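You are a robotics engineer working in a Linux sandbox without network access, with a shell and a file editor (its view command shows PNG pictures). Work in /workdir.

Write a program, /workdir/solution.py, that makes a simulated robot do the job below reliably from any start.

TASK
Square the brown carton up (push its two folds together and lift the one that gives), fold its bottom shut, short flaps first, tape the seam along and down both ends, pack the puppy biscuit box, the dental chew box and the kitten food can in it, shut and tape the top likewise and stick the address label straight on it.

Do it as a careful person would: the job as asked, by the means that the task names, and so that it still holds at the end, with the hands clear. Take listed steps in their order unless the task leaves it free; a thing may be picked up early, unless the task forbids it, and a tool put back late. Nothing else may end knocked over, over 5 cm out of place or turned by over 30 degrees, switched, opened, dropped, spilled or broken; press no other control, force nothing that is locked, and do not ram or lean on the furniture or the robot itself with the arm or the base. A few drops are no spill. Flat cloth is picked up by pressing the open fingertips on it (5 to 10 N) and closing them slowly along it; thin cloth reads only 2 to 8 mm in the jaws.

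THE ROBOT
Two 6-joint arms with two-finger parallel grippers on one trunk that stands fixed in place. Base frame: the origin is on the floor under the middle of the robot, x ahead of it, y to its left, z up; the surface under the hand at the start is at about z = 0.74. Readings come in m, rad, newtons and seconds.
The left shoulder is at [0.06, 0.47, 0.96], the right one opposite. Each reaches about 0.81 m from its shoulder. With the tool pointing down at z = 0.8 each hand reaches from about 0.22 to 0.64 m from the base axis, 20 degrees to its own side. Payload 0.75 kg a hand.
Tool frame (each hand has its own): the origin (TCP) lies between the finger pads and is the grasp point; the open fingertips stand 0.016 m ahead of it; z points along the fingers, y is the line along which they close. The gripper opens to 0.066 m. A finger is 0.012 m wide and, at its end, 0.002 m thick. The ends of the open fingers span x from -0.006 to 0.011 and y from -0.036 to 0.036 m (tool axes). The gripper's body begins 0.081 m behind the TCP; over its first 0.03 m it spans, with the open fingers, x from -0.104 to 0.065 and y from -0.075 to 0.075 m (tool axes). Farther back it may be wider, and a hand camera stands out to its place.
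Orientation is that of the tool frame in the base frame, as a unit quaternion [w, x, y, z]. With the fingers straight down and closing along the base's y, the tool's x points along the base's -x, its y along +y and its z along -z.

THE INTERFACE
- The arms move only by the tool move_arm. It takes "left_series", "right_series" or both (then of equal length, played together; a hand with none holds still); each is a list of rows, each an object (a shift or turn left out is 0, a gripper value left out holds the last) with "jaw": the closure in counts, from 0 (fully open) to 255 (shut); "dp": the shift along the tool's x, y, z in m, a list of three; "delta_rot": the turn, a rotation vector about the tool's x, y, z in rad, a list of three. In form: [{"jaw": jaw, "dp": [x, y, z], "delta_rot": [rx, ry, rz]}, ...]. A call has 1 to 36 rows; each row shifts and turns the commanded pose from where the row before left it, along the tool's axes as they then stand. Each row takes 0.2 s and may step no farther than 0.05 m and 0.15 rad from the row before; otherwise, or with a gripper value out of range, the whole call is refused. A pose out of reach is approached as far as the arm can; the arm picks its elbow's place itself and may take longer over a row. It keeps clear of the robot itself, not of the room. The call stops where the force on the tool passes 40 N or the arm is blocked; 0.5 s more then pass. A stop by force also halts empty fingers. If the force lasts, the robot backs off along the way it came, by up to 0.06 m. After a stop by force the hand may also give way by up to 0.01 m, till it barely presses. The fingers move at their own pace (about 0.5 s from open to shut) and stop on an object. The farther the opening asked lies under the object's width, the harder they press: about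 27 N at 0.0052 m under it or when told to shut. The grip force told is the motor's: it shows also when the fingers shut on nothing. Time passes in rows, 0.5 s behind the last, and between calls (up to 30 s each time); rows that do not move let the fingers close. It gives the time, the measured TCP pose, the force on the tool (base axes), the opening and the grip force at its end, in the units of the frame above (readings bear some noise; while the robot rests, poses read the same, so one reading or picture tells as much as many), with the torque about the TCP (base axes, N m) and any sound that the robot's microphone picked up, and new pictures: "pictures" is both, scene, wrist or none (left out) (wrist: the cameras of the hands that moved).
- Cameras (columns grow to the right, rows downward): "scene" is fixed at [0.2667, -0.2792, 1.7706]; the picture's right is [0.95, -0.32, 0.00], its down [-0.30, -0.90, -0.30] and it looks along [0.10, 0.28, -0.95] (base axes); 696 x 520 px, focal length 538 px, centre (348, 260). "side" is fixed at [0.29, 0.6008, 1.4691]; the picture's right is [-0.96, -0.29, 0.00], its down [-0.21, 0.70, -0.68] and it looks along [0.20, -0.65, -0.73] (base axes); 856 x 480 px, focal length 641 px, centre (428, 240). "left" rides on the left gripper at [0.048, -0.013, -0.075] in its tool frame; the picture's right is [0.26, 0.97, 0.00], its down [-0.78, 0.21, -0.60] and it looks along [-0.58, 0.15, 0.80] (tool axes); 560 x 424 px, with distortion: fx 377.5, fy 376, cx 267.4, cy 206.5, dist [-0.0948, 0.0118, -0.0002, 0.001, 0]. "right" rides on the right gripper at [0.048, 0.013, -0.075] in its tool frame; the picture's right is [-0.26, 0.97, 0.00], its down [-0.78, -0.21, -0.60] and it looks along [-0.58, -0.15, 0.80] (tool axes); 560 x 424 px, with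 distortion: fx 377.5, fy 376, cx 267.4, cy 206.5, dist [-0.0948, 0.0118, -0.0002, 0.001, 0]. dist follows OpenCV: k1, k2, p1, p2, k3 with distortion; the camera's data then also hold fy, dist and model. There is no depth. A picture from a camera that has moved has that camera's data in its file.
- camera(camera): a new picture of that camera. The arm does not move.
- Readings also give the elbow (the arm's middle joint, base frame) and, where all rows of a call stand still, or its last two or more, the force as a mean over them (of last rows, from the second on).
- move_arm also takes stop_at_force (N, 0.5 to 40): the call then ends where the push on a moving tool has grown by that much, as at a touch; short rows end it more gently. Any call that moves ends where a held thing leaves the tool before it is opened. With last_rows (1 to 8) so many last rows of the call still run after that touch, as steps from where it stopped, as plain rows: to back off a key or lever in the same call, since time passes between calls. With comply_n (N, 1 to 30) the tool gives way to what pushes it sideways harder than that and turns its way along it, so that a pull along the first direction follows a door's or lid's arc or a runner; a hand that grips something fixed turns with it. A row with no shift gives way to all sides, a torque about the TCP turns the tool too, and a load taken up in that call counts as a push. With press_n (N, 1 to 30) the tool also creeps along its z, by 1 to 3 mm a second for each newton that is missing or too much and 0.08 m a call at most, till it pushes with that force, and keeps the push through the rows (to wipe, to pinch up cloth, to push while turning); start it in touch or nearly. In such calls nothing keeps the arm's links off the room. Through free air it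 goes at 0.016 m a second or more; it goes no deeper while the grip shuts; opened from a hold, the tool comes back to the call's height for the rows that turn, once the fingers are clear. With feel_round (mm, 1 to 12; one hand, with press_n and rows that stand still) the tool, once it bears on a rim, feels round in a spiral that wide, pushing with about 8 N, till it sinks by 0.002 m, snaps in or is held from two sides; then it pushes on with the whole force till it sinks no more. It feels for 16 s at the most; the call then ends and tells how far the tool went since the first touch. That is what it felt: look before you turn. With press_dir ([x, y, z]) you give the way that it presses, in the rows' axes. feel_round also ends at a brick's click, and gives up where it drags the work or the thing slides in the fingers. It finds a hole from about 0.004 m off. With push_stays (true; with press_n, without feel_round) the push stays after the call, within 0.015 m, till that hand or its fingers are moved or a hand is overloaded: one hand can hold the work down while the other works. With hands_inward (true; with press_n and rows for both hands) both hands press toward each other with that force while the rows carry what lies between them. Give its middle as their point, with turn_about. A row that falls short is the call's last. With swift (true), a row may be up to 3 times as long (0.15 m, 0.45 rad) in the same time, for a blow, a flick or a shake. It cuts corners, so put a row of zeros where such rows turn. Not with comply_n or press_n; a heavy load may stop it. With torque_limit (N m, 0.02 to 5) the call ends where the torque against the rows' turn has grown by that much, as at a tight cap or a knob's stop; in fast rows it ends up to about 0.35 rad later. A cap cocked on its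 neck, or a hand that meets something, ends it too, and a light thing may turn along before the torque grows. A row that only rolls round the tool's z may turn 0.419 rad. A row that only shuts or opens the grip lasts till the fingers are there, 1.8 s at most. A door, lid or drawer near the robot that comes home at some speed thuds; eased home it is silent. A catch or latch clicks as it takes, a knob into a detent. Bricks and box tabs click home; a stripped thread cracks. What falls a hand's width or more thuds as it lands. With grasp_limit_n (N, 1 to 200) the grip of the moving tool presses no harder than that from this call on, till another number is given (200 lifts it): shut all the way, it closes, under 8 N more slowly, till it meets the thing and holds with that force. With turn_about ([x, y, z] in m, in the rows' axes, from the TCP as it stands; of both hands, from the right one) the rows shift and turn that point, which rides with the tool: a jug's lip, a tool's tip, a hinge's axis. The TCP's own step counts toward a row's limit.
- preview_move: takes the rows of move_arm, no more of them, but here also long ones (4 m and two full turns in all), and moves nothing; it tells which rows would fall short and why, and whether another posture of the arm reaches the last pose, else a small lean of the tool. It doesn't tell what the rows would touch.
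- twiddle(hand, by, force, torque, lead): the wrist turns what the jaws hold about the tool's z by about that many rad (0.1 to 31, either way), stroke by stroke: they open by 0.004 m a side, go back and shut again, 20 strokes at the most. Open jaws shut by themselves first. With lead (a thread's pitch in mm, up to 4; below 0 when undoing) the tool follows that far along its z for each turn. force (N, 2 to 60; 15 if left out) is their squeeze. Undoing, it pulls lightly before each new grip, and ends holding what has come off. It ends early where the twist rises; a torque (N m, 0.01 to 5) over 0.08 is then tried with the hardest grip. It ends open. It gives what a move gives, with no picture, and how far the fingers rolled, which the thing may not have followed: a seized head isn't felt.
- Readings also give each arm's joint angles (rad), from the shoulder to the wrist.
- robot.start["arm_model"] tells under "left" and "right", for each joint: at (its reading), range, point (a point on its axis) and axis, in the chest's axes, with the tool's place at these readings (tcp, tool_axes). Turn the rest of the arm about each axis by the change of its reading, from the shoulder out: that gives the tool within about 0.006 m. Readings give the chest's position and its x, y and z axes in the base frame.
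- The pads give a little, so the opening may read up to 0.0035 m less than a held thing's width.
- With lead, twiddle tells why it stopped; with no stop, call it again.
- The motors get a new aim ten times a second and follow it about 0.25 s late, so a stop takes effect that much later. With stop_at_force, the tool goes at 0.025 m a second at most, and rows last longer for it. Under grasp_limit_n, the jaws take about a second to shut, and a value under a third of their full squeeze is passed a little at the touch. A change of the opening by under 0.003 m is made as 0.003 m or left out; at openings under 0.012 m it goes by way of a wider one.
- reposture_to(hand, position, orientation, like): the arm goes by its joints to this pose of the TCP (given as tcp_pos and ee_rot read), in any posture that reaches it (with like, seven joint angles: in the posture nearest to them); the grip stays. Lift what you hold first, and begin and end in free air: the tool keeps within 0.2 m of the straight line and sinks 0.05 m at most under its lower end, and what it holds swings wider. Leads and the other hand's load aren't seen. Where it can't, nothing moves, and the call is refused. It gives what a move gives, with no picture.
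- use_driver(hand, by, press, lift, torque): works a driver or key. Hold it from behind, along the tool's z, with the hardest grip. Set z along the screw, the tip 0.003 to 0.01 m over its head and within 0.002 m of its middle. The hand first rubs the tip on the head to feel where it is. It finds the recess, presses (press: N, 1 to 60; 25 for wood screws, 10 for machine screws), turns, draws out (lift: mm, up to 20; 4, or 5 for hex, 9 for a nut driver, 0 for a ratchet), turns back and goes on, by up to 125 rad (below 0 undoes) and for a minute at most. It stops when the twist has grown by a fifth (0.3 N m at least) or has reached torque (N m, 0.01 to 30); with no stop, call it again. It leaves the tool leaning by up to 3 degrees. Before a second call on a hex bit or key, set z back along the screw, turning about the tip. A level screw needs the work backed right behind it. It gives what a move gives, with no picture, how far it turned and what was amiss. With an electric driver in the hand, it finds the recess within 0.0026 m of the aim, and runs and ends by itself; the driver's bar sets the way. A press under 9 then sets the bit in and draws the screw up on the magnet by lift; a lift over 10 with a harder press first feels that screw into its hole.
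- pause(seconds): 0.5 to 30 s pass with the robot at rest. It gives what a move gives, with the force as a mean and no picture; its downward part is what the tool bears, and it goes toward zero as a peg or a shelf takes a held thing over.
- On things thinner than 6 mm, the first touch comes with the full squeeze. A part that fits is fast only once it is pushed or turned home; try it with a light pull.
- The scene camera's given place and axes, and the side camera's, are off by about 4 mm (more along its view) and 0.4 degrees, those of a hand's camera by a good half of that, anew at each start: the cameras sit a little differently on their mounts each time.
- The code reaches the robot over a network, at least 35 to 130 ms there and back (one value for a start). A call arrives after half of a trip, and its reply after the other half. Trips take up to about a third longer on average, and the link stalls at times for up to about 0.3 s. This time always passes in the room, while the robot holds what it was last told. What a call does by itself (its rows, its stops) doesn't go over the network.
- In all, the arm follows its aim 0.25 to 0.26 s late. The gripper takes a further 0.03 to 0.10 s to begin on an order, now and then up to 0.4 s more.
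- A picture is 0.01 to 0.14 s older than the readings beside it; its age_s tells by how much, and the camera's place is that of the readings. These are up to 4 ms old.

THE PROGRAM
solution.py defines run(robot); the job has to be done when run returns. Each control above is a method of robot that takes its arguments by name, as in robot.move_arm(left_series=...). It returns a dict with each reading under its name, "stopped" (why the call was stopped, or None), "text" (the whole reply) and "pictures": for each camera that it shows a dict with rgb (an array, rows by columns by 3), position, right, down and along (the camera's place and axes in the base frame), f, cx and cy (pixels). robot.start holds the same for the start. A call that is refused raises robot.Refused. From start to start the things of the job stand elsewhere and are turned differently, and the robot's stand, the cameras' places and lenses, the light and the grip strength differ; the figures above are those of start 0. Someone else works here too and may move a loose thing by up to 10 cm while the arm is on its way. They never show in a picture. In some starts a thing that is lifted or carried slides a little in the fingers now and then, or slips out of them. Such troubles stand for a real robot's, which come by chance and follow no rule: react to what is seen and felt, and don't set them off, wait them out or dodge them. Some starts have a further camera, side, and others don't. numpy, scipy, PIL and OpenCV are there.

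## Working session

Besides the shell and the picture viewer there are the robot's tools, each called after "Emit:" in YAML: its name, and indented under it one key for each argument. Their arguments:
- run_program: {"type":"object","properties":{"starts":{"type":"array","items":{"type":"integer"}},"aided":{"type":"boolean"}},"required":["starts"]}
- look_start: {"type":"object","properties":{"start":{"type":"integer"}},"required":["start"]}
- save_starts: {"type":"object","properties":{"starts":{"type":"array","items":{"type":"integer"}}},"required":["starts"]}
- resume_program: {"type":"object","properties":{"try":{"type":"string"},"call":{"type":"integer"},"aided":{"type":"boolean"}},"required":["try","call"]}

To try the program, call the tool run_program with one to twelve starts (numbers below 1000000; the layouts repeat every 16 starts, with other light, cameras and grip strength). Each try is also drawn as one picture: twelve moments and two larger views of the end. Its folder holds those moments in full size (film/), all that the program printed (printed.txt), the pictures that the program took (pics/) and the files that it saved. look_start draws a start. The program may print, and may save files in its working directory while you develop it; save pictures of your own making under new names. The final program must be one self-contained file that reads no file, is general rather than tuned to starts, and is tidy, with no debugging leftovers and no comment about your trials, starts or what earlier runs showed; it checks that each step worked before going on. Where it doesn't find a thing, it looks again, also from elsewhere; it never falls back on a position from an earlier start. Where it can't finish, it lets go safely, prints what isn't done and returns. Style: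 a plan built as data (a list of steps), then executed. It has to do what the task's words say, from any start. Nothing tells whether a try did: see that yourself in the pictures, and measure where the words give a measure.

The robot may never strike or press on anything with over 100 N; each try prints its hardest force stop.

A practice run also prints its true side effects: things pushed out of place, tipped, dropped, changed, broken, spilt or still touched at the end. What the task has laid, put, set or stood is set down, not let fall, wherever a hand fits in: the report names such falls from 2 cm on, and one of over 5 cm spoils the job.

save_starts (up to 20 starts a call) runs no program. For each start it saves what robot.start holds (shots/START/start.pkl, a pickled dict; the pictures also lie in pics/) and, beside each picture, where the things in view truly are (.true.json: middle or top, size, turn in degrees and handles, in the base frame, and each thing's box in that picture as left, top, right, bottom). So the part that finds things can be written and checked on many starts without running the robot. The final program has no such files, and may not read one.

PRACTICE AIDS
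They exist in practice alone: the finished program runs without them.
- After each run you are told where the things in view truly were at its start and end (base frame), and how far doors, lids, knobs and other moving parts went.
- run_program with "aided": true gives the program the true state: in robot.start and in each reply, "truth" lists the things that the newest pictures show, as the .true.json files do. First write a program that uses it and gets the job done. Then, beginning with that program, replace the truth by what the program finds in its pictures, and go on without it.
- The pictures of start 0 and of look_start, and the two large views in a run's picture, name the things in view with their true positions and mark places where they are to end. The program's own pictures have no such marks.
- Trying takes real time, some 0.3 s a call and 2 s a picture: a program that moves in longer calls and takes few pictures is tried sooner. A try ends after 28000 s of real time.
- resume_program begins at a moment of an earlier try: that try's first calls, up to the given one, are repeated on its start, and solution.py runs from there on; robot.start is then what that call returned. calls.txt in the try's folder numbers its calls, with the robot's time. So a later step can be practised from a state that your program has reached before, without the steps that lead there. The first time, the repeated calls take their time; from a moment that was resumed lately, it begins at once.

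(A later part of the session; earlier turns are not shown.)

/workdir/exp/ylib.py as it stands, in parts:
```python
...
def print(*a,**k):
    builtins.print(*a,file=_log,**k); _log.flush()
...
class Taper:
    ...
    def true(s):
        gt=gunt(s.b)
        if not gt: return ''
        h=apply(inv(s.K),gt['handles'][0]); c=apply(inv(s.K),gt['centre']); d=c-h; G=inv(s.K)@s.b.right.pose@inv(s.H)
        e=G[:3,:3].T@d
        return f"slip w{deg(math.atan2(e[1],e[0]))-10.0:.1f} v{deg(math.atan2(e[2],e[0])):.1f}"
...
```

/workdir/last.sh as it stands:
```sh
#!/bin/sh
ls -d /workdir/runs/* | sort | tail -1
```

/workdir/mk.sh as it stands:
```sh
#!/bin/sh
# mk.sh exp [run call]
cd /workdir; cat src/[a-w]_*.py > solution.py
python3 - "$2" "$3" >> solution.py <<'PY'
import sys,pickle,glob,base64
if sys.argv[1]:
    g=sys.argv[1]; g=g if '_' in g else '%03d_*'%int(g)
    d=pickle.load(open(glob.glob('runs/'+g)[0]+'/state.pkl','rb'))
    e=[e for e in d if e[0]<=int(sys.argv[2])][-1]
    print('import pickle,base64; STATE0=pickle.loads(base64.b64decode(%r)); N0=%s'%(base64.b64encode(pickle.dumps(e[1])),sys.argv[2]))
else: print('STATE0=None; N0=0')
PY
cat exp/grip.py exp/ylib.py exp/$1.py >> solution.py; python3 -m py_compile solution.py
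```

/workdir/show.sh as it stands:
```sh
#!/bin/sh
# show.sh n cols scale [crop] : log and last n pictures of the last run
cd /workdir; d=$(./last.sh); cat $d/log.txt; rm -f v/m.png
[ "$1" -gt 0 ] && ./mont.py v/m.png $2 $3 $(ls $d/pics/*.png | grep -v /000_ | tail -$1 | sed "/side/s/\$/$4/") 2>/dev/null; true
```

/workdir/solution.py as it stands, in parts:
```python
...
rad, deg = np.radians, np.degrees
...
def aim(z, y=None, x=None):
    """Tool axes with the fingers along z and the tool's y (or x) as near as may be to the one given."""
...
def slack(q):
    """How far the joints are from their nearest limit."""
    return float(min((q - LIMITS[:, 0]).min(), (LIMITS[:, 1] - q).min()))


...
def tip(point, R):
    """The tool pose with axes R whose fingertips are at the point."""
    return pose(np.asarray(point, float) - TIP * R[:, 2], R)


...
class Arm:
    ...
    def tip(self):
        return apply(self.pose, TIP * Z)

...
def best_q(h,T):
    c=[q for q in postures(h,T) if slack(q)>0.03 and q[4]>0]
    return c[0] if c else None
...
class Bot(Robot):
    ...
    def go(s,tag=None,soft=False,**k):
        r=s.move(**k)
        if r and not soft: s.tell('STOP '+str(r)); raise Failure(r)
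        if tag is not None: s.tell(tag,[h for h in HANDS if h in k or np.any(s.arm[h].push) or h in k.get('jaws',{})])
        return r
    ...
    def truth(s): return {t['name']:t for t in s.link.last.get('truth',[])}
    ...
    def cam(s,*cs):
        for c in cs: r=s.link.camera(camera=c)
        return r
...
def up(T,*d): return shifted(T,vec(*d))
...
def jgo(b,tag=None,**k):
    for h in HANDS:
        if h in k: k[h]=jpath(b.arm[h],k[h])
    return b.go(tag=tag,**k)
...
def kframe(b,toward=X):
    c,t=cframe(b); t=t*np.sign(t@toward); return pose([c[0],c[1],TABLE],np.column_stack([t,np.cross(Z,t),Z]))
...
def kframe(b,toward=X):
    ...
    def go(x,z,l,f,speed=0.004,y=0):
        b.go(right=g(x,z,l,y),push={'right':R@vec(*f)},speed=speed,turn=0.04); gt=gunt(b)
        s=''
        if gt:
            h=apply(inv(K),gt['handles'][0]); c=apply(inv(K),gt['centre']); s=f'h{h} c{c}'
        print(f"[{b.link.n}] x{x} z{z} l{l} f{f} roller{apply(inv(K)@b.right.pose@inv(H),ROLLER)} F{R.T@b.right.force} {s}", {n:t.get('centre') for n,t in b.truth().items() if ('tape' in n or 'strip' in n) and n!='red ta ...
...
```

```bash
cd /workdir; tail -n 45 runs/035_start0/solution.py 2>/dev/null | cut -c1-260; echo ------; ls runs/035_start0; echo; for e in e44 e51 e53; do echo "--- $e"; cat exp/$e.py | cut -c1-260; done
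```

```text
    s=1 if h=='left' else -1
    u,_,vt=np.linalg.svd(np.array([[0.2588*s,0.9659,0],[-0.776,0.208*s,-0.596],[-0.5757,0.1543*s,0.803]]).T)
    return pose([0.048,-0.013*s,-0.075],u@vt)
def jpath(arm,T):
    "poses along a straight line in joint space"
    c=[q for q in postures(arm.hand,T) if slack(q)>0.02]
    if not c: raise Failure(f'no posture {arm.hand} {T[:3,3]}')
    q1=min(c,key=lambda q:np.abs(q-arm.q).sum()); n=int(np.abs(q1-arm.q).max()/0.06)+1
    return [forward(arm.hand,arm.q+(q1-arm.q)*i/n)[0] for i in range(1,n)]+[T]
def run(robot):
    try: main(Bot(robot))
    except Failure as e: print('FAIL',e)
Z0={'left':vec(15.17,-4.95,-2.27,-29.08,21.53,-30.16)/1000,'right':vec(1.39,-9.27,7.67,12.01,-14.95,42.18)/1000}
def cal0(b):
    for h in HANDS: b.arm[h].zero=Z0[h]; b.arm[h].stay()
def jgo(b,tag=None,**k):
    for h in HANDS:
        if h in k: k[h]=jpath(b.arm[h],k[h])
    return b.go(tag=tag,**k)
def main(b):
    cal0(b)
    for h in HANDS: b.anchor(h)
    RL=lambda t: aim([0,-t,-1],y=Y); RR=lambda t: aim([0,t,-1],y=Y); x=0.44
    jgo(b,None,left=tip([x,0.02,0.80],RL(0.45)),right=tip([x,-0.415,0.80],RR(0.5)),jaws={'left':0,'right':0})
    b.go(left=tip([x,0.018,0.743],RL(0.45)),right=tip([x,-0.415,0.749],RR(0.5)),speed=0.01)
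    b.go(left=tip([x,0.0095,0.7415],RL(0.45)),right=tip([x,-0.4055,0.749],RR(0.5)),push={'left':[0,0,-3]},speed=0.003)
    b.go('F',push={'left':[0,-12,-3],'right':[0,12,0]})
    yA=lambda t: np.interp(t,[30,70],[0.003,-0.075])
    def hinge(t): return vec(x,yA(t)-0.24-0.17*math.cos(rad(t)),0.744+0.17*math.sin(rad(t)))
    def C(t):
        h=rad(np.clip(t,0,100)/2); d=vec(0,math.cos(h),-math.sin(h))
        return tip(hinge(t)-0.001*d,RR(np.interp(t,[30,60,90,130],[0.5,1,1,0.6])))
    b.go('lift',right=[C(t) for t in (6,12,20,30)],speed=0.005)
    L=lambda t: tip([x,yA(t)+0.004,0.7425],RL(np.interp(t,[40,70],[0.45,0.95])))
    ts=(40,50,60,70)
    b.go('70',left=[L(t) for t in ts],right=[C(t) for t in ts],push={'left':[0,-2,-1],'right':[0,2,-0.5]},speed=0.008)
    b.go('96',right=[C(t) for t in (80,90,96)],push={'left':[0,-1,0],'right':[0,1,-6]},speed=0.008)
    b.go('leftaway',left=up(b.left.goal,0,0.06,0.05),push={'left':[0,0,0]})
    b.go(left=up(b.left.goal,0,0.2,0.15))
    b.cam('side')
    for top in (110,130,150):
        b.go(f'over {top}',right=[C(t) for t in range(95,top+1,5)],push={'right':[0,0,-4]},speed=0.008)
        b.wait(2)
        for lo in range(top-15,94,-20): b.go(f'back {lo}',right=[C(t) for t in range(lo+15,lo-1,-5)],push={'right':[0,0,-1]},speed=0.008)
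    b.cam('side')
------
calls.txt
film
film.png
log.txt
pics
printed.txt
solution.py
state.pkl

--- e44
def main(b):
    c,n=cframe(b); print(c,n)
    def at(h,a,r=0.066,out=0.0):
        s=1 if h=='left' else -1; P=c+s*n*0.122; P[2]=0.923
        t=rad(np.interp(a,[0,90,130],[50,36,28])); R=aim(-Z*math.cos(t)-s*n*math.sin(t),x=-s*n)
        a=rad(a); d=Z*math.cos(a)-s*n*math.sin(a); m=Z*math.sin(a)+s*n*math.cos(a)
        return tip(P+r*d+m*(0.004+out),R)
    def push(a,F): return {h:-F*(Z*math.sin(rad(a))+s*n*math.cos(rad(a))) for h,s in zip(HANDS,(1,-1))}
    for h in HANDS: print([best_q(h,at(h,a)) for a in (0,90,130)],b.arm[h].q)
    jgo(b,'',right=at('right',0,out=0.05),left=at('left',0,out=0.05))
    for a in (0,8,16,30,45,60,75,90,100,110,120,130):
        b.go(f'a{a}',right=at('right',a),left=at('left',a),speed=0.006,push=push(a,np.interp(a,[0,8,30],[0,2.5,6])))
        if a==90: b.cam('side')
    b.cam('side')
    for a in (110,90,70):
        b.go(f'back{a}',right=at('right',a),left=at('left',a),speed=0.006,push=push(a,2.5*(a==110)))
    b.go(right=up(b.right.goal,0,-0.08,0.12),left=up(b.left.goal,0,0.08,0.12))
    b.wait(10)
    b.cam('side')
--- e51
def main(b):
    K=kframe(b); print(K)
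    def go(h,s,rows,tag,al=0):
        for a,p,f,k in rows: b.go(**{h:edge(K,s,a,p,back=k,along=al)},push={h:eforce(K,s,f,p)},speed=0.005)
        b.tell(tag,(h,))
    jgo(b,right=edge(K,-1,0,4,out=0.04)); print(b.right.q); b.go(right=edge(K,-1,0,4),speed=0.006)
    go('right',-1,((0,4,6,.025),(12,4,12,.025),(24,4,11,.025),(35,4,10,.025)),'35'); 
    go('right',-1,((45,4,8,.02),(55,20,7,.012),(65,30,6,.005)),'65'); b.cam('side')
    go('right',-1,((78,38,6,-0.005),(90,45,7,-0.012)),'shut'); b.wait(5)
    go('right',-1,((78,35,2,0.0),(65,22,0,.005),(50,15,0,.01),(35,15,0,.01)),'off'); b.go('',right=up(b.right.goal,0,-0.2,0.03))
    b.cam('side')
    g=getgun(b); print(b.right.pose)
--- e53
def main(b):
    K=kframe(b); print(K)
    def at(s,a,r=0.062,out=0.0,x=0.0):
        t=rad(50); d=unit(vec(0.5 if s>0 else 0,-s,0)); R=aim(-Z*math.cos(t)+d*math.sin(t),x=-Z)
        a=rad(a); d=Z*math.cos(a)-s*Y*math.sin(a); m=Z*math.sin(a)+s*Y*math.cos(a)
        return K@tip(vec(x,s*0.087,0.187)+r*d+m*(0.004+out),R)
    def push(a,F): return {h:-F*K[:3,:3]@(Z*math.sin(rad(a))+s*Y*math.cos(rad(a))) for h,s in zip(HANDS,(1,-1))}
    b.go(left=up(b.left.goal,0,0.04,0.03))
    jgo(b,'',right=at(-1,35,out=0.03),left=at(1,35,out=0.03))
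    for a,f in ((40,0),(55,2),(70,4),(82,5),(90,7)): b.go(f'a{a}',right=at(-1,a),left=at(1,a),speed=0.006,push=push(a,f))
    b.wait(8)
    b.go(left=[at(1,a) for a in (75,60,45,30)],push={'left':0*Z,'right':-12*Z},speed=0.008); b.tell('left off')
    K=kframe(b); print(K)
    def hold(z,y=0.0,x=-0.09): return K@tip([x,y,z],aim(X-Z,x=Z))
    b.go(left=up(b.left.goal,0,0.02,0.06))
    jgo(b,'over',left=hold(0.29,0.012),jaws={'left':0.066})
    b.go('on',left=hold(0.24,0.012),speed=0.008)
    for z,f in ((0.225,2),(0.21,5),(0.192,7),(0.192,20)): b.go(f'{z}',left=hold(z,0.012*(z-0.192)/0.048+0.003),push={'left':-f*Z},speed=0.004)
    b.go('right off',right=up(b.right.goal,0,-0.01,0.03),push={'right':0*Z},speed=0.008); b.go(right=up(b.right.goal,0,-0.2,0.08))
    b.cam('left','scene')
    g=getgun(b); print(b.right.pose)
```

```bash
cd /workdir; for e in e57 e58 e59 e62 e18 sfm ba; do echo "--- $e"; cat exp/$e.py | cut -c1-260; done
```

```text
--- e57
def main(b):
    b.mem['K']=kframe(b)
    H=getgun2(b)
    jgo(b,'turn',right=gun_at([0.5,-0.38,0.84],0,-X)@H,speed=0.012,turn=0.06); b.wait(1); print(gunfit(b),gunt(b),b.right.pose)
    b.cam('side','scene','right')
--- e58
def main(b):
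    K=b.mem['K']; H,d=gunpose(b); print(H,d); b.mem['H']=H; t=Taper(b,K,H)
    jgo(b,right=t.g(0.18,0.135,-6),speed=0.012,turn=0.06)
    t.go(0.145,0.135,-6); t.go(0.1365,0.135,-6,5,0); t.go(0.1365,0.135,-6,5,0)
    for z in (0.145,0.155,0.165,0.175,0.183): t.go(0.1365,z,-6,5,0)
    b.cam('side')
    for a in (25,50,70):
        c,s=math.cos(rad(a)),math.sin(rad(a)); t.go(0.124+0.0125*c,0.189+0.0125*s,-6+a*0.25,5,a)
    for i,x in enumerate((0.12,0.11,0.10,0.08,0.06,0.04,0.02,0.0,-0.02)):
        t.go(x,0.2015,min(22,15+4*i),8)
    b.cam('side','scene'); b.mem['off']=t.off
--- e59
BLADE=vec(0.227,-0.0046,0)
def main(b):
    K=b.mem['K']; H=b.mem['H']; t=Taper(b,K,H); t.off=vec(0,0.005,0)
    b.go('left off',left=up(b.left.goal,0,0,0.03),push={'left':0*Z},speed=0.008)
    def side(z,o=0): return K@tip([-0.03-o,0.066+o,z],aim(rz(rad(-55))@X-Z,x=-Z))
    b.go(left=shifted(b.left.goal,K[:3,:3]@vec(-0.06,0.0,0.02)),jaws={'left':0}); b.go(left=shifted(b.left.goal,K[:3,:3]@vec(0,0.10,0.04)))
    jgo(b,left=side(0.27,0.05)); b.go(left=side(0.22)); b.go(left=side(0.191),speed=0.008); b.go('left on',left=side(0.191),push={'left':-20*Z})
    t.off[0]=-0.0; 
    for x,l in ((-0.05,22),(-0.07,26),(-0.09,32),(-0.105,40),(-0.118,48)): t.go(x,0.2015,l,8)
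    b.cam('side')
    for a in (110,135,160):
        c,s=math.cos(rad(a)),math.sin(rad(a)); t.go(-0.124+0.0125*c,0.189+0.0125*s,48+(a-90)*0.3,5,a)
    for z in (0.185,0.175,0.165,0.155,0.145,0.135,0.125): t.go(-0.1365,z,72,5,180)
    b.cam('side','scene'); b.mem['off']=t.off
    for l,z in ((60,0.125),(50,0.125),(42,0.125),(35,0.124),(28,0.122),(20,0.12),(20,0.11),(20,0.10)):
        G=gun_at([0,0,0],rad(l),-X); x=min(-0.1365,-0.124-apply(G,BLADE)[0])
        t.go(x,z,l,4,180,learn=False)
        if l in (42,28): b.cam('side')
    b.cam('side'); t.go(-0.19,0.12,20,learn=False); b.cam('side','scene')
--- e62
def main(b):
    K=kframe(b)
    tumble(b,K,0.089,0.105,0.083,math.pi,0.18,f=10,t0=8,tl_=8)
--- e18
def main(b):
    rng=np.random.default_rng(3); out=[]
    def snap(c):
        p=b.cam(c)['pictures'][c]; out.append(dict(cam=c,pic=p,q=b.arm[c].joints.copy() if c in HANDS else None,way=b.arm[c].way.copy() if c in HANDS else None))
    park={'left':pose([0.25,0.40,1.02],aim(-Z,y=Y)),'right':pose([0.25,-0.45,1.02],aim(-Z,y=Y))}
    for h in HANDS: b.anchor(h,park[h])
    b.tell('park'); snap('scene'); snap('side')
    for h in HANDS:
        a=b.arm[h]; k=0; sg=1 if h=='left' else -1
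        while k<16:
            eye=vec(rng.uniform(0.28,0.5),sg*rng.uniform(-0.02 if sg>0 else 0.1,0.42),rng.uniform(0.98,1.12))
            at=vec(rng.uniform(0.36,0.52),rng.uniform(-0.25,0.2) if sg>0 else rng.uniform(-0.4,0.1),0.74)
            T=pose(eye,aim(at-eye,x=[0.01,1,0.02])@rz(rng.uniform(0,6.3)))@inv(mount(h))
            c=[q for q in postures(h,T) if slack(q)>0.25 and q[4]>0.25 and abs(q[3])<1.9]
            if not c or T[2,3]<0.92 or T[2,2]>-0.5 or forward(h,c[0])[2][0]<0.24: continue
            P=[forward(h,a.q+(c[0]-a.q)*s)[0] for s in np.linspace(0,1,int(np.abs(c[0]-a.q).max()/0.06)+2)[1:]]
            if min(p[2,3] for p in P)<0.91 or max(p[0,3] for p in P)>0.56: continue
            if b.go(**{h:P},speed=0.03,tag='view'): b.anchor(h)
            snap(h); k+=1
        b.go(**{h:jpath(a,park[h])})
    pickle.dump(out,open('views.pkl','wb'))
--- sfm
import pickle,sys,time
for f in ('a_base','b_cam','c_arm','d_motion'): exec(open(f'src/{f}.py').read())
np.set_printoptions(suppress=True,precision=2,linewidth=200)
V=pickle.load(open(sys.argv[1]+'/views.pkl','rb'))
views=[View(v['pic']) for v in V]
sift=cv2.SIFT_create(1500,contrastThreshold=0.02)
fm={}
for h in HANDS:
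    G=np.array([cv2.cvtColor(w.rgb,cv2.COLOR_RGB2GRAY) for v,w in zip(V,views) if v['cam']==h])
    fm[h]=cv2.erode((np.percentile(G,70,axis=0)>95).astype(np.uint8),np.ones((9,9)))
cv2.imwrite('v/m.png',np.hstack([fm[h]*255 for h in HANDS]))
K=[]
for v,w in zip(V,views):
    g=cv2.cvtColor(w.rgb,cv2.COLOR_RGB2GRAY); kp,d=sift.detectAndCompute(g,fm.get(v['cam']))
    d=np.sqrt(d/d.sum(1,keepdims=True)); px=np.array([k.pt for k in kp]); K.append((px,d.astype(np.float32),w.rays(px,np.eye(4))))
t=time.time(); M=[]
for i in range(len(V)):
    for j in range(i):
        S=K[i][1]@K[j][1].T; o=np.argsort(-S,1)[:,:2]; r=np.arange(len(S)); d=np.sqrt(np.maximum(2-2*S[r[:,None],o],0))
        ok=(d[:,0]<0.8*d[:,1])&(S.argmax(0)[o[:,0]]==r); a=r[ok]; b=o[ok,0]
        if len(a)<10: continue
        E,m=cv2.findEssentialMat(K[i][2][a,:2],K[j][2][b,:2],np.eye(3),cv2.RANSAC,0.999,1.0/400)
        if m is None or m.sum()<12: continue
        m=m.ravel()>0; M+=[(i,x,j,y) for x,y in zip(a[m],b[m])]
print('matches',len(M),time.time()-t)
par={}
def find(a):
    while par.setdefault(a,a)!=a: a=par[a]
    return a
for i,x,j,y in M: par[find((i,x))]=find((j,y))
tr={}
for a in list(par): tr.setdefault(find(a),[]).append(a)
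tr=[t for t in tr.values() if len({i for i,_ in t})==len(t)]
ob=np.array([(k,i,x) for k,t in enumerate(tr) for i,x in t]); ray=np.array([K[i][2][x] for _,i,x in ob]); ray/=np.linalg.norm(ray,axis=1,keepdims=True)
print('tracks',len(tr),'obs',len(ob),'per view',np.bincount(ob[:,1]))
pickle.dump((V,ob,ray),open(sys.argv[1]+'/tracks.pkl','wb'))
--- ba
import pickle,sys,time
for f in ('a_base','b_cam','c_arm','d_motion'): exec(open(f'src/{f}.py').read())
np.set_printoptions(suppress=True,precision=2,linewidth=200)
V,ob,ray=pickle.load(open(sys.argv[1]+'/tracks.pkl','rb')); views=[View(v['pic']) for v in V]
class A(Arm):
    def __init__(s,h): s.hand=h; s.load=(0,np.zeros(3))
lag=[A(v['cam']).weight_lag(v['q']) if v['cam'] in HANDS else None for v in V]
mnt=[inv(forward(v['cam'],v['q'])[0])@w.T if v['cam'] in HANDS else None for v,w in zip(V,views)]
def tw(p): return pose(p[:3],rot(p[3:]))
def cams(p,mode):
    out=[]
    for k,(v,w) in enumerate(zip(V,views)):
        c=v['cam']; i=['left','right','scene','side'].index(c); D=tw(p[6*i:6*i+6])
        if c in HANDS:
            a=p[24+18*i:42+18*i]; q=v['q']+a[:6]-a[6:12]*lag[k]-a[12:18]*np.tanh(lag[k]/0.0005)
            T=forward(c,q)[0]@mnt[k]@D
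            if mode: T=T@tw(p[60+6*k:66+6*k])
        else: T=w.T@D
        out.append(T)
    return np.array(out)
def tri(T,w):
    d=np.einsum('nij,nj->ni',T[ob[:,1],:3,:3],ray); o=T[ob[:,1],:3,3]
    P=(np.eye(3)-d[:,:,None]*d[:,None,:])*w[:,None,None]; n=ob[:,0].max()+1
    H=np.zeros((n,3,3)); g=np.zeros((n,3)); np.add.at(H,ob[:,0],P); np.add.at(g,ob[:,0],np.einsum('nij,nj->ni',P,o))
    Xp=np.linalg.solve(H+1e-9*np.eye(3),g[...,None])[...,0]
    q=np.einsum('nji,nj->ni',T[ob[:,1],:3,:3],Xp[ob[:,0]]-o); dist=np.linalg.norm(q,axis=1)
    return Xp,np.cross(q/dist[:,None],ray)[:,:2]*400,dist
def solve(p,sig,mode,scales):
    w=np.ones(len(ob)); dist=np.ones(len(ob))
    for sc in scales:
        Xp,r,dist=tri(cams(p,mode),w/dist**2); w=1/(1+(r**2).sum(1)/sc**2)**2; ww=w/dist**2
        f=lambda p:np.r_[(tri(cams(p,mode),ww)[1]*np.sqrt(w)[:,None]).ravel()/sc*2,p/sig]
        r0=f(p); J=np.array([(f(p+1e-5*e)-r0)/1e-5 for e in np.eye(len(p))]).T
        p=p-np.linalg.solve(J.T@J,J.T@r0)
    Xp,r,dist=tri(cams(p,mode),ww); e=np.linalg.norm(r,axis=1)
    print('median px',np.median(e).round(2),'inl',(e<1.5).mean().round(2),'sd',1000*np.sqrt(np.diag(np.linalg.inv(J.T@J)))[24:30])
    return p,Xp,e
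sig=np.r_[[0.002]*3,[0.004]*3,[0.002]*3,[0.004]*3,[0.005]*3,[0.007]*3,[0.005]*3,[0.007]*3,([0.04]*6+[1]*6+[0.01]*6)*2]
p,Xp,e=solve(np.zeros(60),sig,0,[30,20,12,8,5,3,2,1.5,1.5,1,1])
print('mounts mm/mrad',1000*p[:24].reshape(4,6))
for i in (0,1): a=p[24+18*i:42+18*i]; print(HANDS[i],'zero',1000*a[:6],'flex',a[6:12],'play',1000*a[12:])
good=np.bincount(ob[:,0],e<1.5)>=4; z=Xp[good,2]; hh,ed=np.histogram(z,np.arange(0.73,0.83,0.002)); print(dict((round(a,3),int(b)) for a,b in zip(ed.tolist(),hh) if b>2))
p2,Xp,e=solve(np.r_[p,np.zeros(6*len(V))],np.r_[sig,([0.002]*3+[0.006]*3)*len(V)],1,[2,1,1])
T=cams(p2,1); T0=cams(p,0)
for k,v in enumerate(V):
    if v['cam'] in HANDS and k%2:
        Tt=T[k]@inv(mnt[k]@tw(p2[6*HANDS.index(v['cam']):][:6])); D=inv(forward(v['cam'],v['q'])[0])@Tt; print(v['cam'][0],(ob[:,1]==k).sum(),'resid',1000*p2[60+6*k:66+6*k],'true-read mm',1000*D[:3,3],'deg',deg(rotvec(D[:3,:3])))
```

View /workdir/start0/pics/000_scene.png

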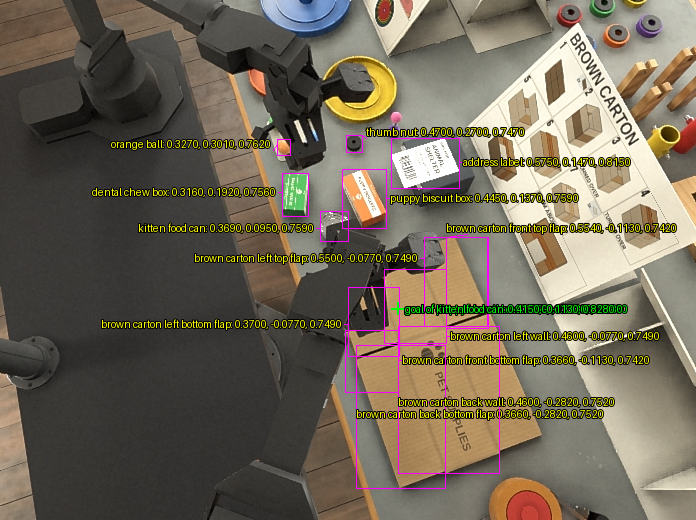

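```bash
cd /workdir; ls shots/0 shots/0/pics; cat mont.py; ./mont.py v/m.png 4 0.55 $(for i in $(seq 0 15); do echo shots/$i/pics/*scene.png; done); python3 - <<'E'
import json,glob
for i in range(16):
    T={}
    for f in glob.glob(f'shots/{i}/pics/*.true.json'):
        for t in json.load(open(f))['things']: T[t['name']]=t
    print(i,len(glob.glob(f'shots/{i}/pics/*.png')),*[f"{n.split()[0]}{n.split()[1][:2]} {t.get('centre',t.get('top'))[:2]} {t.get('yaw')}" for n,t in sorted(T.items()) if n in('brown carton','address label','dental chew box','kitten food can','puppy biscuit box')])
    print('     others',{n:t.get('centre',t.get('top')) for n,t in T.items() if not n.startswith('brown') and n not in('address label','dental chew box','kitten food can','puppy biscuit box')})
E
```

```text
shots/0:
pics
start.pkl

shots/0/pics:
000_left.json
000_left.png
000_left.true.json
000_right.json
000_right.png
000_right.true.json
000_scene.json
000_scene.png
000_scene.true.json
000_side.json
000_side.png
000_side.true.json
#!/usr/bin/env python3
"""mont.py out.png cols scale files... : labelled contact sheet"""
import sys,os
from PIL import Image, ImageDraw
out,cols,sc=sys.argv[1],int(sys.argv[2]),float(sys.argv[3]); fs=sys.argv[4:]
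ims=[]
for f in fs:
    crop=None
    if '@' in f: f,c=f.split('@'); crop=tuple(map(int,c.split(',')))
    im=Image.open(f).convert('RGB')
    if crop: im=im.crop(crop)
    im=im.resize((int(im.width*sc),int(im.height*sc)),Image.LANCZOS)
    d=ImageDraw.Draw(im); d.rectangle((0,0,150,12),fill='black'); d.text((2,0),f.split('/')[-3][-9:]+' '+os.path.basename(f)[:-4] if f.count('/')>1 else os.path.basename(f),fill='yellow'); ims.append(im)
w=max(i.width for i in ims); h=max(i.height for i in ims); rows=(len(ims)+cols-1)//cols
W=Image.new('RGB',(w*cols,h*rows))
for k,i in enumerate(ims): W.paste(i,((k%cols)*w,(k//cols)*h))
W.save(out)
0 4 addressla [0.575, 0.147] -90.0 brownca [0.46, -0.113] -90.0 dentalch [0.316, 0.192] 68.0 kittenfo [0.369, 0.095] -88.0 puppybi [0.445, 0.137] -86.0
     others {'orange ball': [0.327, 0.301, 0.762], 'blue ball': [0.389, 0.301, 0.762], 'thumb nut': [0.47, 0.27, 0.747]}
1 4 addressla [0.575, 0.147] -90.0 brownca [0.46, -0.113] -90.0 dentalch [0.313, 0.223] 93.0 kittenfo [0.317, 0.087] 77.0 puppybi [0.481, 0.086] 70.0
     others {'orange ball': [0.327, 0.301, 0.762], 'blue ball': [0.389, 0.301, 0.762]}
2 4 addressla [0.535, 0.052] -94.0 brownca [0.412, -0.149] -92.0 dentalch [0.388, 0.031] -9.0 kittenfo [0.287, 0.036] -108.0 puppybi [0.422, 0.121] 24.0
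     others {'blue ball': [0.339, 0.251, 0.762], 'thumb nut': [0.42, 0.221, 0.747], 'orange ball': [0.277, 0.251, 0.762], 'pompom teaser': [0.51, 0.217, 0.778], 'label feeder': [0.561, 0.051, 0.777]}
3 4 addressla [0.544, 0.124] -95.0 brownca [0.373, -0.189] -88.0 dentalch [0.319, 0.175] -173.0 kittenfo [0.293, 0.07] -81.0 puppybi [0.408, 0.07] -117.0
     others {'blue ball': [0.339, 0.251, 0.762], 'thumb nut': [0.42, 0.221, 0.747], 'orange ball': [0.277, 0.251, 0.762], 'pompom teaser': [0.51, 0.217, 0.778], 'label feeder': [0.57, 0.121, 0.777], 'ball stand': [0.308, 0.283, 0.744], 'yellow ball': [0.339, 0.313, 0.762]}
4 4 addressla [0.555, 0.2] -87.0 brownca [0.493, -0.005] -84.0 dentalch [0.362, 0.3] -76.0 kittenfo [0.325, 0.179] -85.0 puppybi [0.467, 0.215] -90.0
     others {'orange ball': [0.327, 0.401, 0.762], 'blue ball': [0.389, 0.401, 0.762], 'green ball': [0.327, 0.463, 0.762], 'yellow ball': [0.389, 0.463, 0.762], 'thumb nut': [0.47, 0.37, 0.747]}
5 4 addressla [0.575, 0.147] -90.0 brownca [0.46, -0.113] -90.0 dentalch [0.31, 0.194] 70.0 kittenfo [0.343, 0.049] 113.0 puppybi [0.464, 0.168] -101.0
     others {'blue ball': [0.389, 0.301, 0.762], 'orange ball': [0.327, 0.301, 0.762], 'thumb nut': [0.47, 0.27, 0.747], 'yellow ball': [0.389, 0.363, 0.762], 'green ball': [0.327, 0.363, 0.762], 'ball stand': [0.358, 0.332, 0.744], 'pompom teaser': [0.56, 0.267, 0.778], 'label feeder': [0.601, 0.147, 0.777]}
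6 4 addressla [0.529, 0.061] -82.0 brownca [0.372, -0.172] -92.0 dentalch [0.351, 0.153] 117.0 kittenfo [0.289, 0.048] -75.0 puppybi [0.402, 0.034] -146.0
     others {}
7 4 addressla [0.595, 0.13] -105.0 brownca [0.444, -0.113] -96.0 dentalch [0.335, 0.221] 1.0 kittenfo [0.356, 0.087] 114.0 puppybi [0.48, 0.149] 88.0
     others {'blue ball': [0.389, 0.301, 0.762], 'orange ball': [0.327, 0.301, 0.762], 'yellow ball': [0.389, 0.363, 0.762], 'thumb nut': [0.47, 0.27, 0.747], 'green ball': [0.327, 0.363, 0.762], 'ball stand': [0.358, 0.332, 0.744]}
8 4 addressla [0.604, 0.088] -84.0 brownca [0.433, -0.139] -71.0 dentalch [0.39, 0.22] 153.0 kittenfo [0.318, 0.08] -88.0 puppybi [0.424, 0.103] 88.0
     others {'orange ball': [0.327, 0.301, 0.762], 'blue ball': [0.389, 0.301, 0.762]}
9 4 addressla [0.601, 0.118] -100.0 brownca [0.423, -0.127] -87.0 dentalch [0.33, 0.197] -179.0 kittenfo [0.342, 0.096] 113.0 puppybi [0.477, 0.121] 15.0
     others {'orange ball': [0.327, 0.301, 0.762], 'blue ball': [0.389, 0.301, 0.762], 'green ball': [0.327, 0.363, 0.762], 'ball stand': [0.358, 0.333, 0.744], 'thumb nut': [0.47, 0.271, 0.747], 'yellow ball': [0.389, 0.363, 0.762], 'pompom teaser': [0.56, 0.267, 0.778]}
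10 4 addressla [0.534, 0.087] -106.0 brownca [0.441, -0.136] -93.0 dentalch [0.303, 0.148] 15.0 kittenfo [0.295, 0.04] -127.0 puppybi [0.417, 0.115] 126.0
     others {'orange ball': [0.277, 0.251, 0.762], 'blue ball': [0.339, 0.251, 0.762]}
11 4 addressla [0.597, 0.083] -98.0 brownca [0.369, -0.159] -76.0 dentalch [0.349, 0.145] 7.0 kittenfo [0.328, 0.036] 60.0 puppybi [0.486, 0.105] -74.0
     others {'orange ball': [0.327, 0.301, 0.762], 'blue ball': [0.389, 0.301, 0.762], 'thumb nut': [0.47, 0.27, 0.747], 'ball stand': [0.358, 0.332, 0.744], 'green ball': [0.327, 0.363, 0.762], 'yellow ball': [0.389, 0.363, 0.762]}
12 4 addressla [0.536, 0.151] -85.0 brownca [0.435, -0.103] -69.0 dentalch [0.334, 0.251] -136.0 kittenfo [0.282, 0.023] -78.0 puppybi [0.431, 0.142] 103.0
     others {'blue ball': [0.339, 0.351, 0.762]}
13 4 addressla [0.564, 0.118] -97.0 brownca [0.404, -0.143] -89.0 dentalch [0.379, 0.229] 4.0 kittenfo [0.322, 0.077] -58.0 puppybi [0.454, 0.124] 76.0
     others {'blue ball': [0.389, 0.301, 0.762], 'orange ball': [0.327, 0.301, 0.762], 'thumb nut': [0.47, 0.27, 0.747], 'ball stand': [0.358, 0.332, 0.744], 'yellow ball': [0.389, 0.363, 0.762], 'pompom teaser': [0.56, 0.267, 0.778], 'green ball': [0.327, 0.363, 0.762], 'label feeder': [0.59, 0.115, 0.777]}
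14 4 addressla [0.594, 0.129] -90.0 brownca [0.454, -0.135] -78.0 dentalch [0.403, 0.199] 12.0 kittenfo [0.319, 0.054] 163.0 puppybi [0.427, 0.101] 179.0
     others {'orange ball': [0.327, 0.301, 0.762], 'blue ball': [0.389, 0.301, 0.762], 'thumb nut': [0.47, 0.27, 0.747], 'ball stand': [0.358, 0.332, 0.744], 'green ball': [0.327, 0.363, 0.762]}
15 4 addressla [0.596, 0.11] -81.0 brownca [0.451, -0.134] -92.0 dentalch [0.333, 0.212] 117.0 kittenfo [0.363, 0.093] -91.0 puppybi [0.478, 0.13] 35.0
     others {'orange ball': [0.327, 0.301, 0.762], 'blue ball': [0.389, 0.301, 0.762], 'green ball': [0.327, 0.363, 0.762], 'ball stand': [0.358, 0.332, 0.744], 'yellow ball': [0.389, 0.363, 0.762], 'thumb nut': [0.47, 0.27, 0.747]}
```

View /workdir/v/m.png

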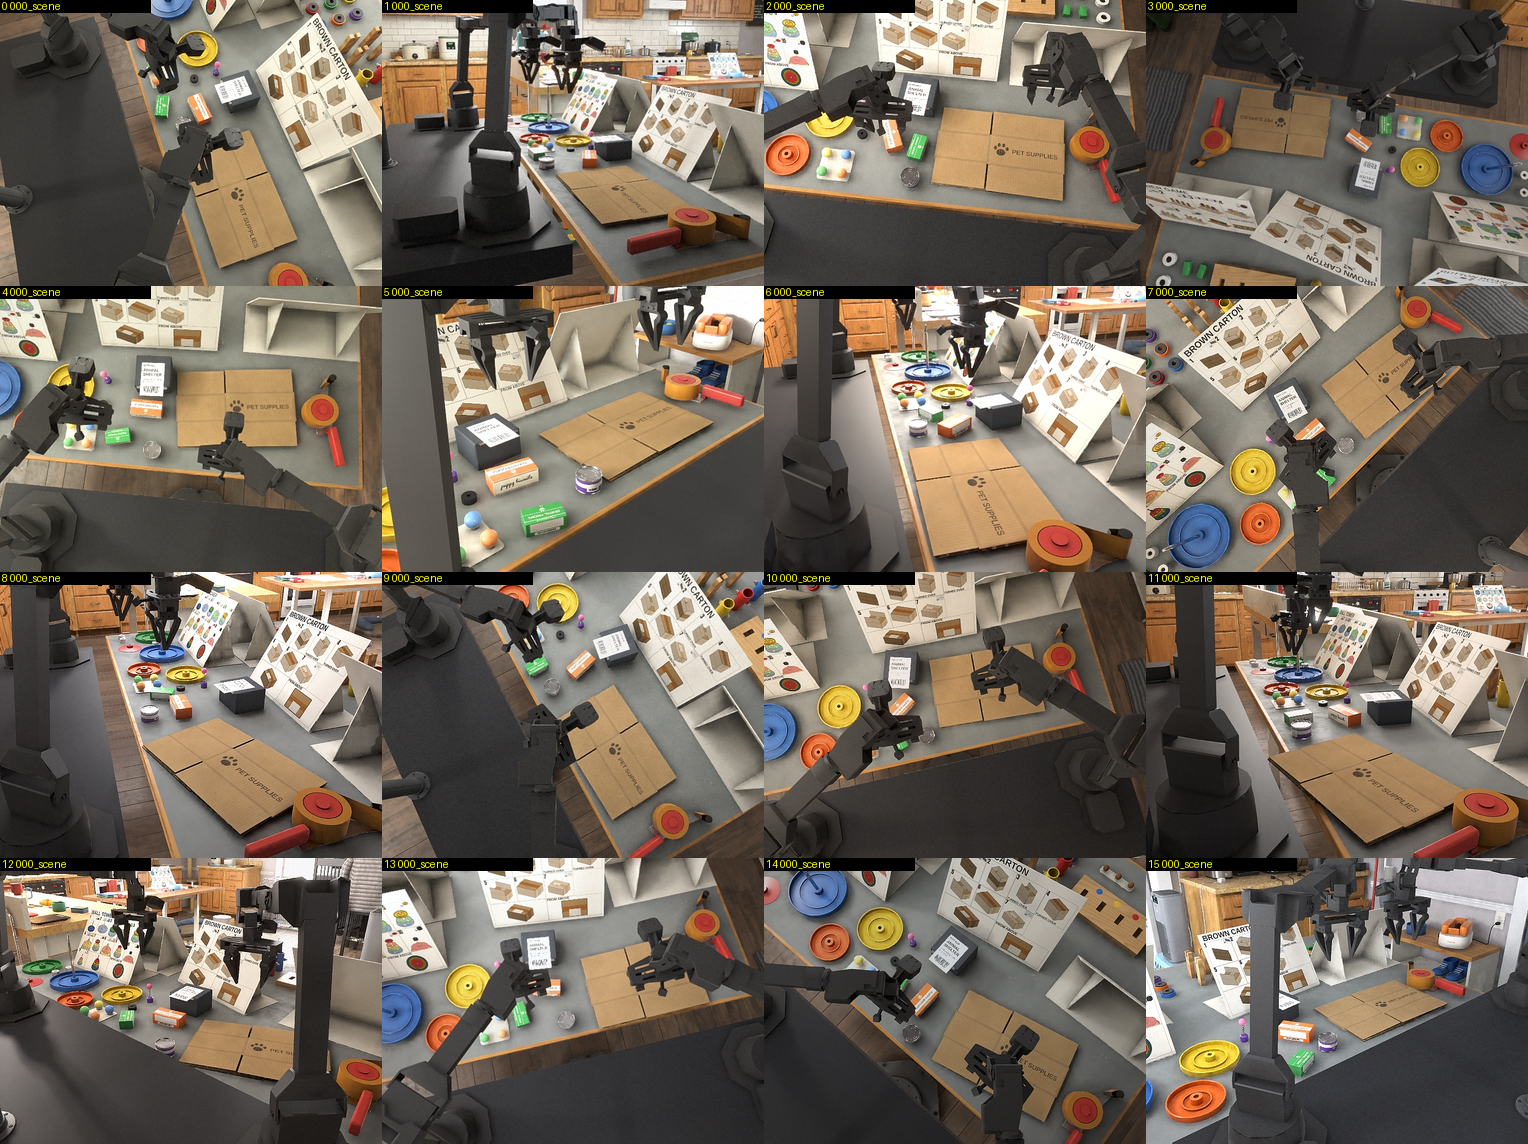

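```bash
cd /workdir; tail -n 14 runs/054_start0/solution.py | cut -c1-250; python3 - <<'E'
import json
for t in json.load(open('shots/0/pics/000_scene.true.json'))['things']:
    if 'label' in t['name'] or 'can' in t['name'] or 'biscuit' in t['name']: print(t)
E
cat > exp/e63.py <<'E'
def lab(b):
    t=b.truth().get('address label'); return t and {k:v for k,v in t.items() if k not in('name','box')}
def main(b):
    K=kframe(b); b.mem['K']=K; print(K)
    p=rad(30); R=aim(X*math.cos(p)-Z*math.sin(p),y=Z)
    for s in (1,-1): print(best_q('left',tip([0.53,0.147,0.815],aim(R[:,2],y=s*Z))))
    R=max([aim(R[:,2],y=s*Z) for s in (1,-1)],key=lambda R:slack(best_q('left',tip([0.53,0.147,0.815],R))) if best_q('left',tip([0.53,0.147,0.815],R)) is not None else -1)
    jgo(b,'over',left=tip([0.47,0.147,0.95],R),jaws={'left':0.03})
    b.go(left=tip([0.49,0.147,0.815],R)); b.cam('left'); 
    b.go('at',left=tip([0.533,0.147,0.812],R),speed=0.008); b.cam('left','side'); print(lab(b))
    b.go('shut',left=[b.left.goal]*6,jaws={'left':0}); b.cam('side'); print(lab(b))
    for d in ((-0.005,0,0.01),(-0.01,0,0.02),(-0.02,0,0.03),(-0.03,0,0.04),(-0.03,0,0.04)):
        b.go('pull',left=up(b.left.goal,*d),speed=0.005); print(lab(b))
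    b.cam('side','left'); b.mem['R']=R
E
./mk.sh e63 81 313
```

```text
        RL=aim(-n-Z*0.18,x=-Z); RR=rot(n*a)@aim(n,x=-Z)
        return tip(c+n*(0.124+d),RL), tip(c-n*(0.124+d),RR)
    b.go(left=up(b.left.goal,0,0.02,0),right=up(b.right.goal,0,-0.02,0),push={'left':0*Y,'right':0*Y},soft=True)
    l,r=both(c0,0,0,0.02); b.go(left=l,right=r,jaws={'right':0.05})
    l,r=both(c0,0,0); b.go('touch',left=l,right=r,speed=0.005)
    b.go('squeeze',push={'left':-4*Y,'right':4*Y})
    P=[both(c0+vec(-0.03*s,0.04*s,0.085*min(1,s*2.5+0.1)),rad(90)*max(0,s-0.1)/0.9,0) for s in np.linspace(0.1,1,10)]
    b.go('45',left=[p[0] for p in P[:5]],right=[p[1] for p in P[:5]],speed=0.01,turn=0.06); b.cam('side')
    b.go('90',left=[p[0] for p in P[5:]],right=[p[1] for p in P[5:]],speed=0.01,turn=0.06); b.cam('side')
    c=c0+vec(-0.03,0.04,0); c[2]=0.877
    l,r=both(c,rad(90),0); b.go('down',left=l,right=r,speed=0.006)
    b.go('relax',push={'left':0*Y,'right':0*Y},soft=True)
    l,r=both(c,rad(90),0,0.03); print(b.go('off',left=l,right=r,speed=0.008,soft=True)); print(b.go('off',left=l,right=r,speed=0.008,soft=True)); b.cam('side')
    print({n[13:]:t['centre'] for n,t in b.truth().items() if 'carton' in n and 'centre' in t})
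{'name': 'puppy biscuit box', 'centre': [0.445, 0.137, 0.759], 'size': [0.105, 0.052, 0.038], 'yaw': -86.0, 'tilt': 0, 'foot_top_z': [0.74, 0.778], 'box': [342, 169, 386, 228]}
{'name': 'kitten food can', 'centre': [0.369, 0.095, 0.759], 'size': [0.056, 0.056, 0.038], 'yaw': -88.0, 'tilt': 0, 'foot_top_z': [0.74, 0.778], 'box': [320, 211, 348, 241]}
{'name': 'address label', 'centre': [0.575, 0.147, 0.815], 'size': [0.076, 0.114, 0.0], 'yaw': -90.0, 'tilt': 0, 'foot_top_z': [0.814, 0.816], 'box': [391, 138, 459, 188]}
```

Emit:
resume_program:
  try: "runs/081_start0"
  call: 314
  aided: true

```text
start 0: the program ran to its end; ended at 769 s after 16 calls; force stops 0; side effects: wj label is still touched; picture: runs/084_start0/film.png
truly, at the start (base frame, m): brown carton middle [0.46, -0.113, 0.742], turned -90.0 degrees; puppy biscuit box middle [0.445, 0.137, 0.759], turned -86.0 degrees; brown carton inside top [0.415, -0.113, 0.828], turned -90.0 degrees; dental chew box middle [0.316, 0.192, 0.756], turned 68.0 degrees; kitten food can middle [0.369, 0.095, 0.759], turned -88.0 degrees; address label middle [0.575, 0.147, 0.815], turned -90.0 degrees; brown carton left bottom flap middle [0.37, -0.077, 0.749], turned to 0.0 degrees (shut 90.0, open 0.0); brown carton front bottom flap middle [0.366, -0.113, 0.742], turned to 0.0 degrees (shut 90.0, open 0.0); brown carton left wall middle [0.46, -0.077, 0.749], turned to 2.0 degrees (shut 90.0, open 0.0); orange ball middle [0.327, 0.301, 0.762], turned -90.0 degrees; brown carton back bottom flap middle [0.366, -0.282, 0.752], turned to 0.0 degrees (shut 90.0, open 0.0); blue ball middle [0.389, 0.301, 0.762], turned -90.0 degrees; brown carton back wall middle [0.46, -0.282, 0.752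], turned to 178.0 degrees (shut 90.0, open 0.0); brown carton left top flap middle [0.55, -0.077, 0.749], turned to 0.0 degrees (shut 90.0, open 0.0); brown carton front top flap middle [0.554, -0.113, 0.742], turned to 0.0 degrees (shut 90.0, open 0.0); thumb nut middle [0.47, 0.27, 0.747], turned -90.0 degrees
truly, at the end (base frame, m): brown carton middle [0.367, -0.215, 0.876], turned -22.0 degrees; puppy biscuit box middle [0.434, 0.099, 0.759], turned -87.0 degrees; brown carton inside top [0.4, -0.134, 0.921], turned -22.0 degrees; dental chew box middle [0.316, 0.192, 0.756], turned 68.0 degrees; kitten food can middle [0.369, 0.095, 0.759], turned -88.0 degrees; address label middle [0.47, 0.151, 0.924], turned -89.0 degrees; red tape gun middle [0.478, -0.519, 0.769], turned 4.0 degrees; brown carton back wall middle [0.434, -0.054, 0.876], turned to 90.1 degrees (shut 90.0, open 0.0); brown carton back bottom flap middle [0.417, -0.094, 0.927], turned to 90.3 degrees (shut 90.0, open 0.0); thumb nut middle [0.47, 0.27, 0.747], turned -90.0 degrees; blue ball middle [0.389, 0.301, 0.762], turned -90.0 degrees; label feeder middle [0.601, 0.147, 0.777], turned -90.0 degrees; pompom teaser middle [0.56, 0.267, 0.778], turned -90.0 degrees; brown carton back top flap middle [0.433, -0.055, 0.783], turned to 1.1 degrees (shut 90.0, open 0.0); orange ball middle [0.327, 0.301, 0.762], turned -90.0 degrees; brown carton left bottom flap middle [0.328, -0.104, 0.923], turned to 90.0 degrees (shut 90.0, open 0.0)
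truly, parts that move: brown carton left bottom flap turns from 90 (shut) to 0 (open) degrees: 0 at the start, 0 to 90 on the way, 90 at the end; brown carton front bottom flap turns from 90 (shut) to 0 (open) degrees: 0 at the start, 0 to 90.1 on the way, 90.1 at the end; brown carton left wall turns from 90 (shut) to 0 (open) degrees: 2 at the start, 2 to 89.9 on the way, 89.9 at the end; brown carton back bottom flap turns from 90 (shut) to 0 (open) degrees: 0 at the start, 0 to 90.3 on the way, 90.3 at the end; brown carton back wall turns from 90 (shut) to 0 (open) degrees: 178 at the start, 90.1 to 178 on the way, 90.1 at the end; brown carton left top flap turns from 90 (shut) to 0 (open) degrees: 0 at the start, 0 to 0 on the way, -0 at the end; brown carton front top flap turns from 90 (shut) to 0 (open) degrees: 0 at the start, 0 to 0 on the way, 0 at the end; brown carton right bottom flap turns from 90 (shut) to 0 (open) degrees: 90 at the start, 90 to 90 on the way, 90 at the end
```

```bash
cd /workdir; ./show.sh 6 3 0.8 @100,100,660,480
```

```text
[[ 0.924  0.382  0.     0.4  ]
 [-0.382  0.924  0.    -0.135]
 [-0.    -0.     1.     0.74 ]
 [ 0.     0.     0.     1.   ]]
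[-0.851  0.69   1.756  1.749  0.723 -0.755]
[-0.851  0.69   1.756  1.749  0.723  2.387]
[315] over t=751.7 C[0.367, -0.215, 0.876] yaw-22.0 tilt90 bbf=90.3 bw=90.1 lbf=90.0 
      l tip[0.469 0.147 0.952] e[-1.  0.  2.] r[-0.4  0.  -0.1] F[ 1.1 -4.  -1. ] w0.03
[318] at t=755.5 C[0.367, -0.215, 0.876] yaw-22.0 tilt90 bw=90.1 
      l tip[0.53  0.148 0.811] e[-3.  1. -1.] r[0.1 0.2 0.2] F[-2.2  1.6  1.5] w0.03
{'centre': [0.575, 0.147, 0.815], 'size': [0.076, 0.114, 0.0], 'yaw': -90.0, 'tilt': 0, 'foot_top_z': [0.814, 0.816]}
[321] shut t=757.8 C[0.367, -0.215, 0.876] yaw-22.0 tilt90 bw=90.1 
      l tip[0.534 0.145 0.822] e[ 1. -2. 10.] r[-0.2 -1.1  0.2] F[-10.9   7.1  13. ] w0.0024
{'centre': [0.576, 0.148, 0.82], 'size': [0.076, 0.114, 0.0], 'yaw': -88.0, 'tilt': 0, 'foot_top_z': [0.815, 0.825]}
[323] pull t=759.1 C[0.367, -0.215, 0.876] yaw-22.0 tilt90 bw=90.1 
      l tip[0.53  0.148 0.828] e[2. 1. 6.] r[-0.4 -0.3  0.3] F[ 4.  -2.6 -1. ] w0.0
{'centre': [0.572, 0.151, 0.825], 'size': [0.076, 0.114, 0.0], 'yaw': -88.0, 'tilt': 7, 'foot_top_z': [0.815, 0.834]}
[324] pull t=760.8 C[0.367, -0.215, 0.876] yaw-22.0 tilt90 bw=90.1 
      l tip[0.517 0.146 0.845] e[-1. -1.  3.] r[-0.3  0.2  0. ] F[ 2.4 -1.9 -2.8] w0.0
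{'centre': [0.558, 0.149, 0.833], 'size': [0.076, 0.114, 0.0], 'yaw': -88.0, 'tilt': 17, 'foot_top_z': [0.815, 0.851]}
[325] pull t=763.0 C[0.367, -0.215, 0.876] yaw-22.0 tilt90 bbf=90.3 bw=90.1 
      l tip[0.498 0.146 0.875] e[-0. -1.  3.] r[-0.3  0.1 -0. ] F[ 2.2 -2.3 -2.1] w0.0
{'centre': [0.533, 0.15, 0.848], 'size': [0.076, 0.114, 0.0], 'yaw': -88.0, 'tilt': 37, 'foot_top_z': [0.815, 0.881]}
[326] pull t=765.7 C[0.367, -0.215, 0.876] yaw-22.0 tilt90 bbf=90.3 bw=90.1 
      l tip[0.468 0.146 0.914] e[ 0. -1.  2.] r[-0.2  0.3  0. ] F[ 2.1 -2.3 -1.4] w0.0
{'centre': [0.5, 0.15, 0.884], 'size': [0.076, 0.114, 0.0], 'yaw': -88.0, 'tilt': 44, 'foot_top_z': [0.847, 0.921]}
[327] pull t=768.5 C[0.367, -0.215, 0.876] yaw-22.0 tilt90 bbf=90.3 bw=90.1 lbf=90.0 
      l tip[0.438 0.147 0.955] e[0. 0. 3.] r[-0.2  0.3 -0.1] F[ 1.2 -2.9 -1.4] w0.0
{'centre': [0.47, 0.151, 0.924], 'size': [0.076, 0.114, 0.0], 'yaw': -89.0, 'tilt': 44, 'foot_top_z': [0.887, 0.961]}
```

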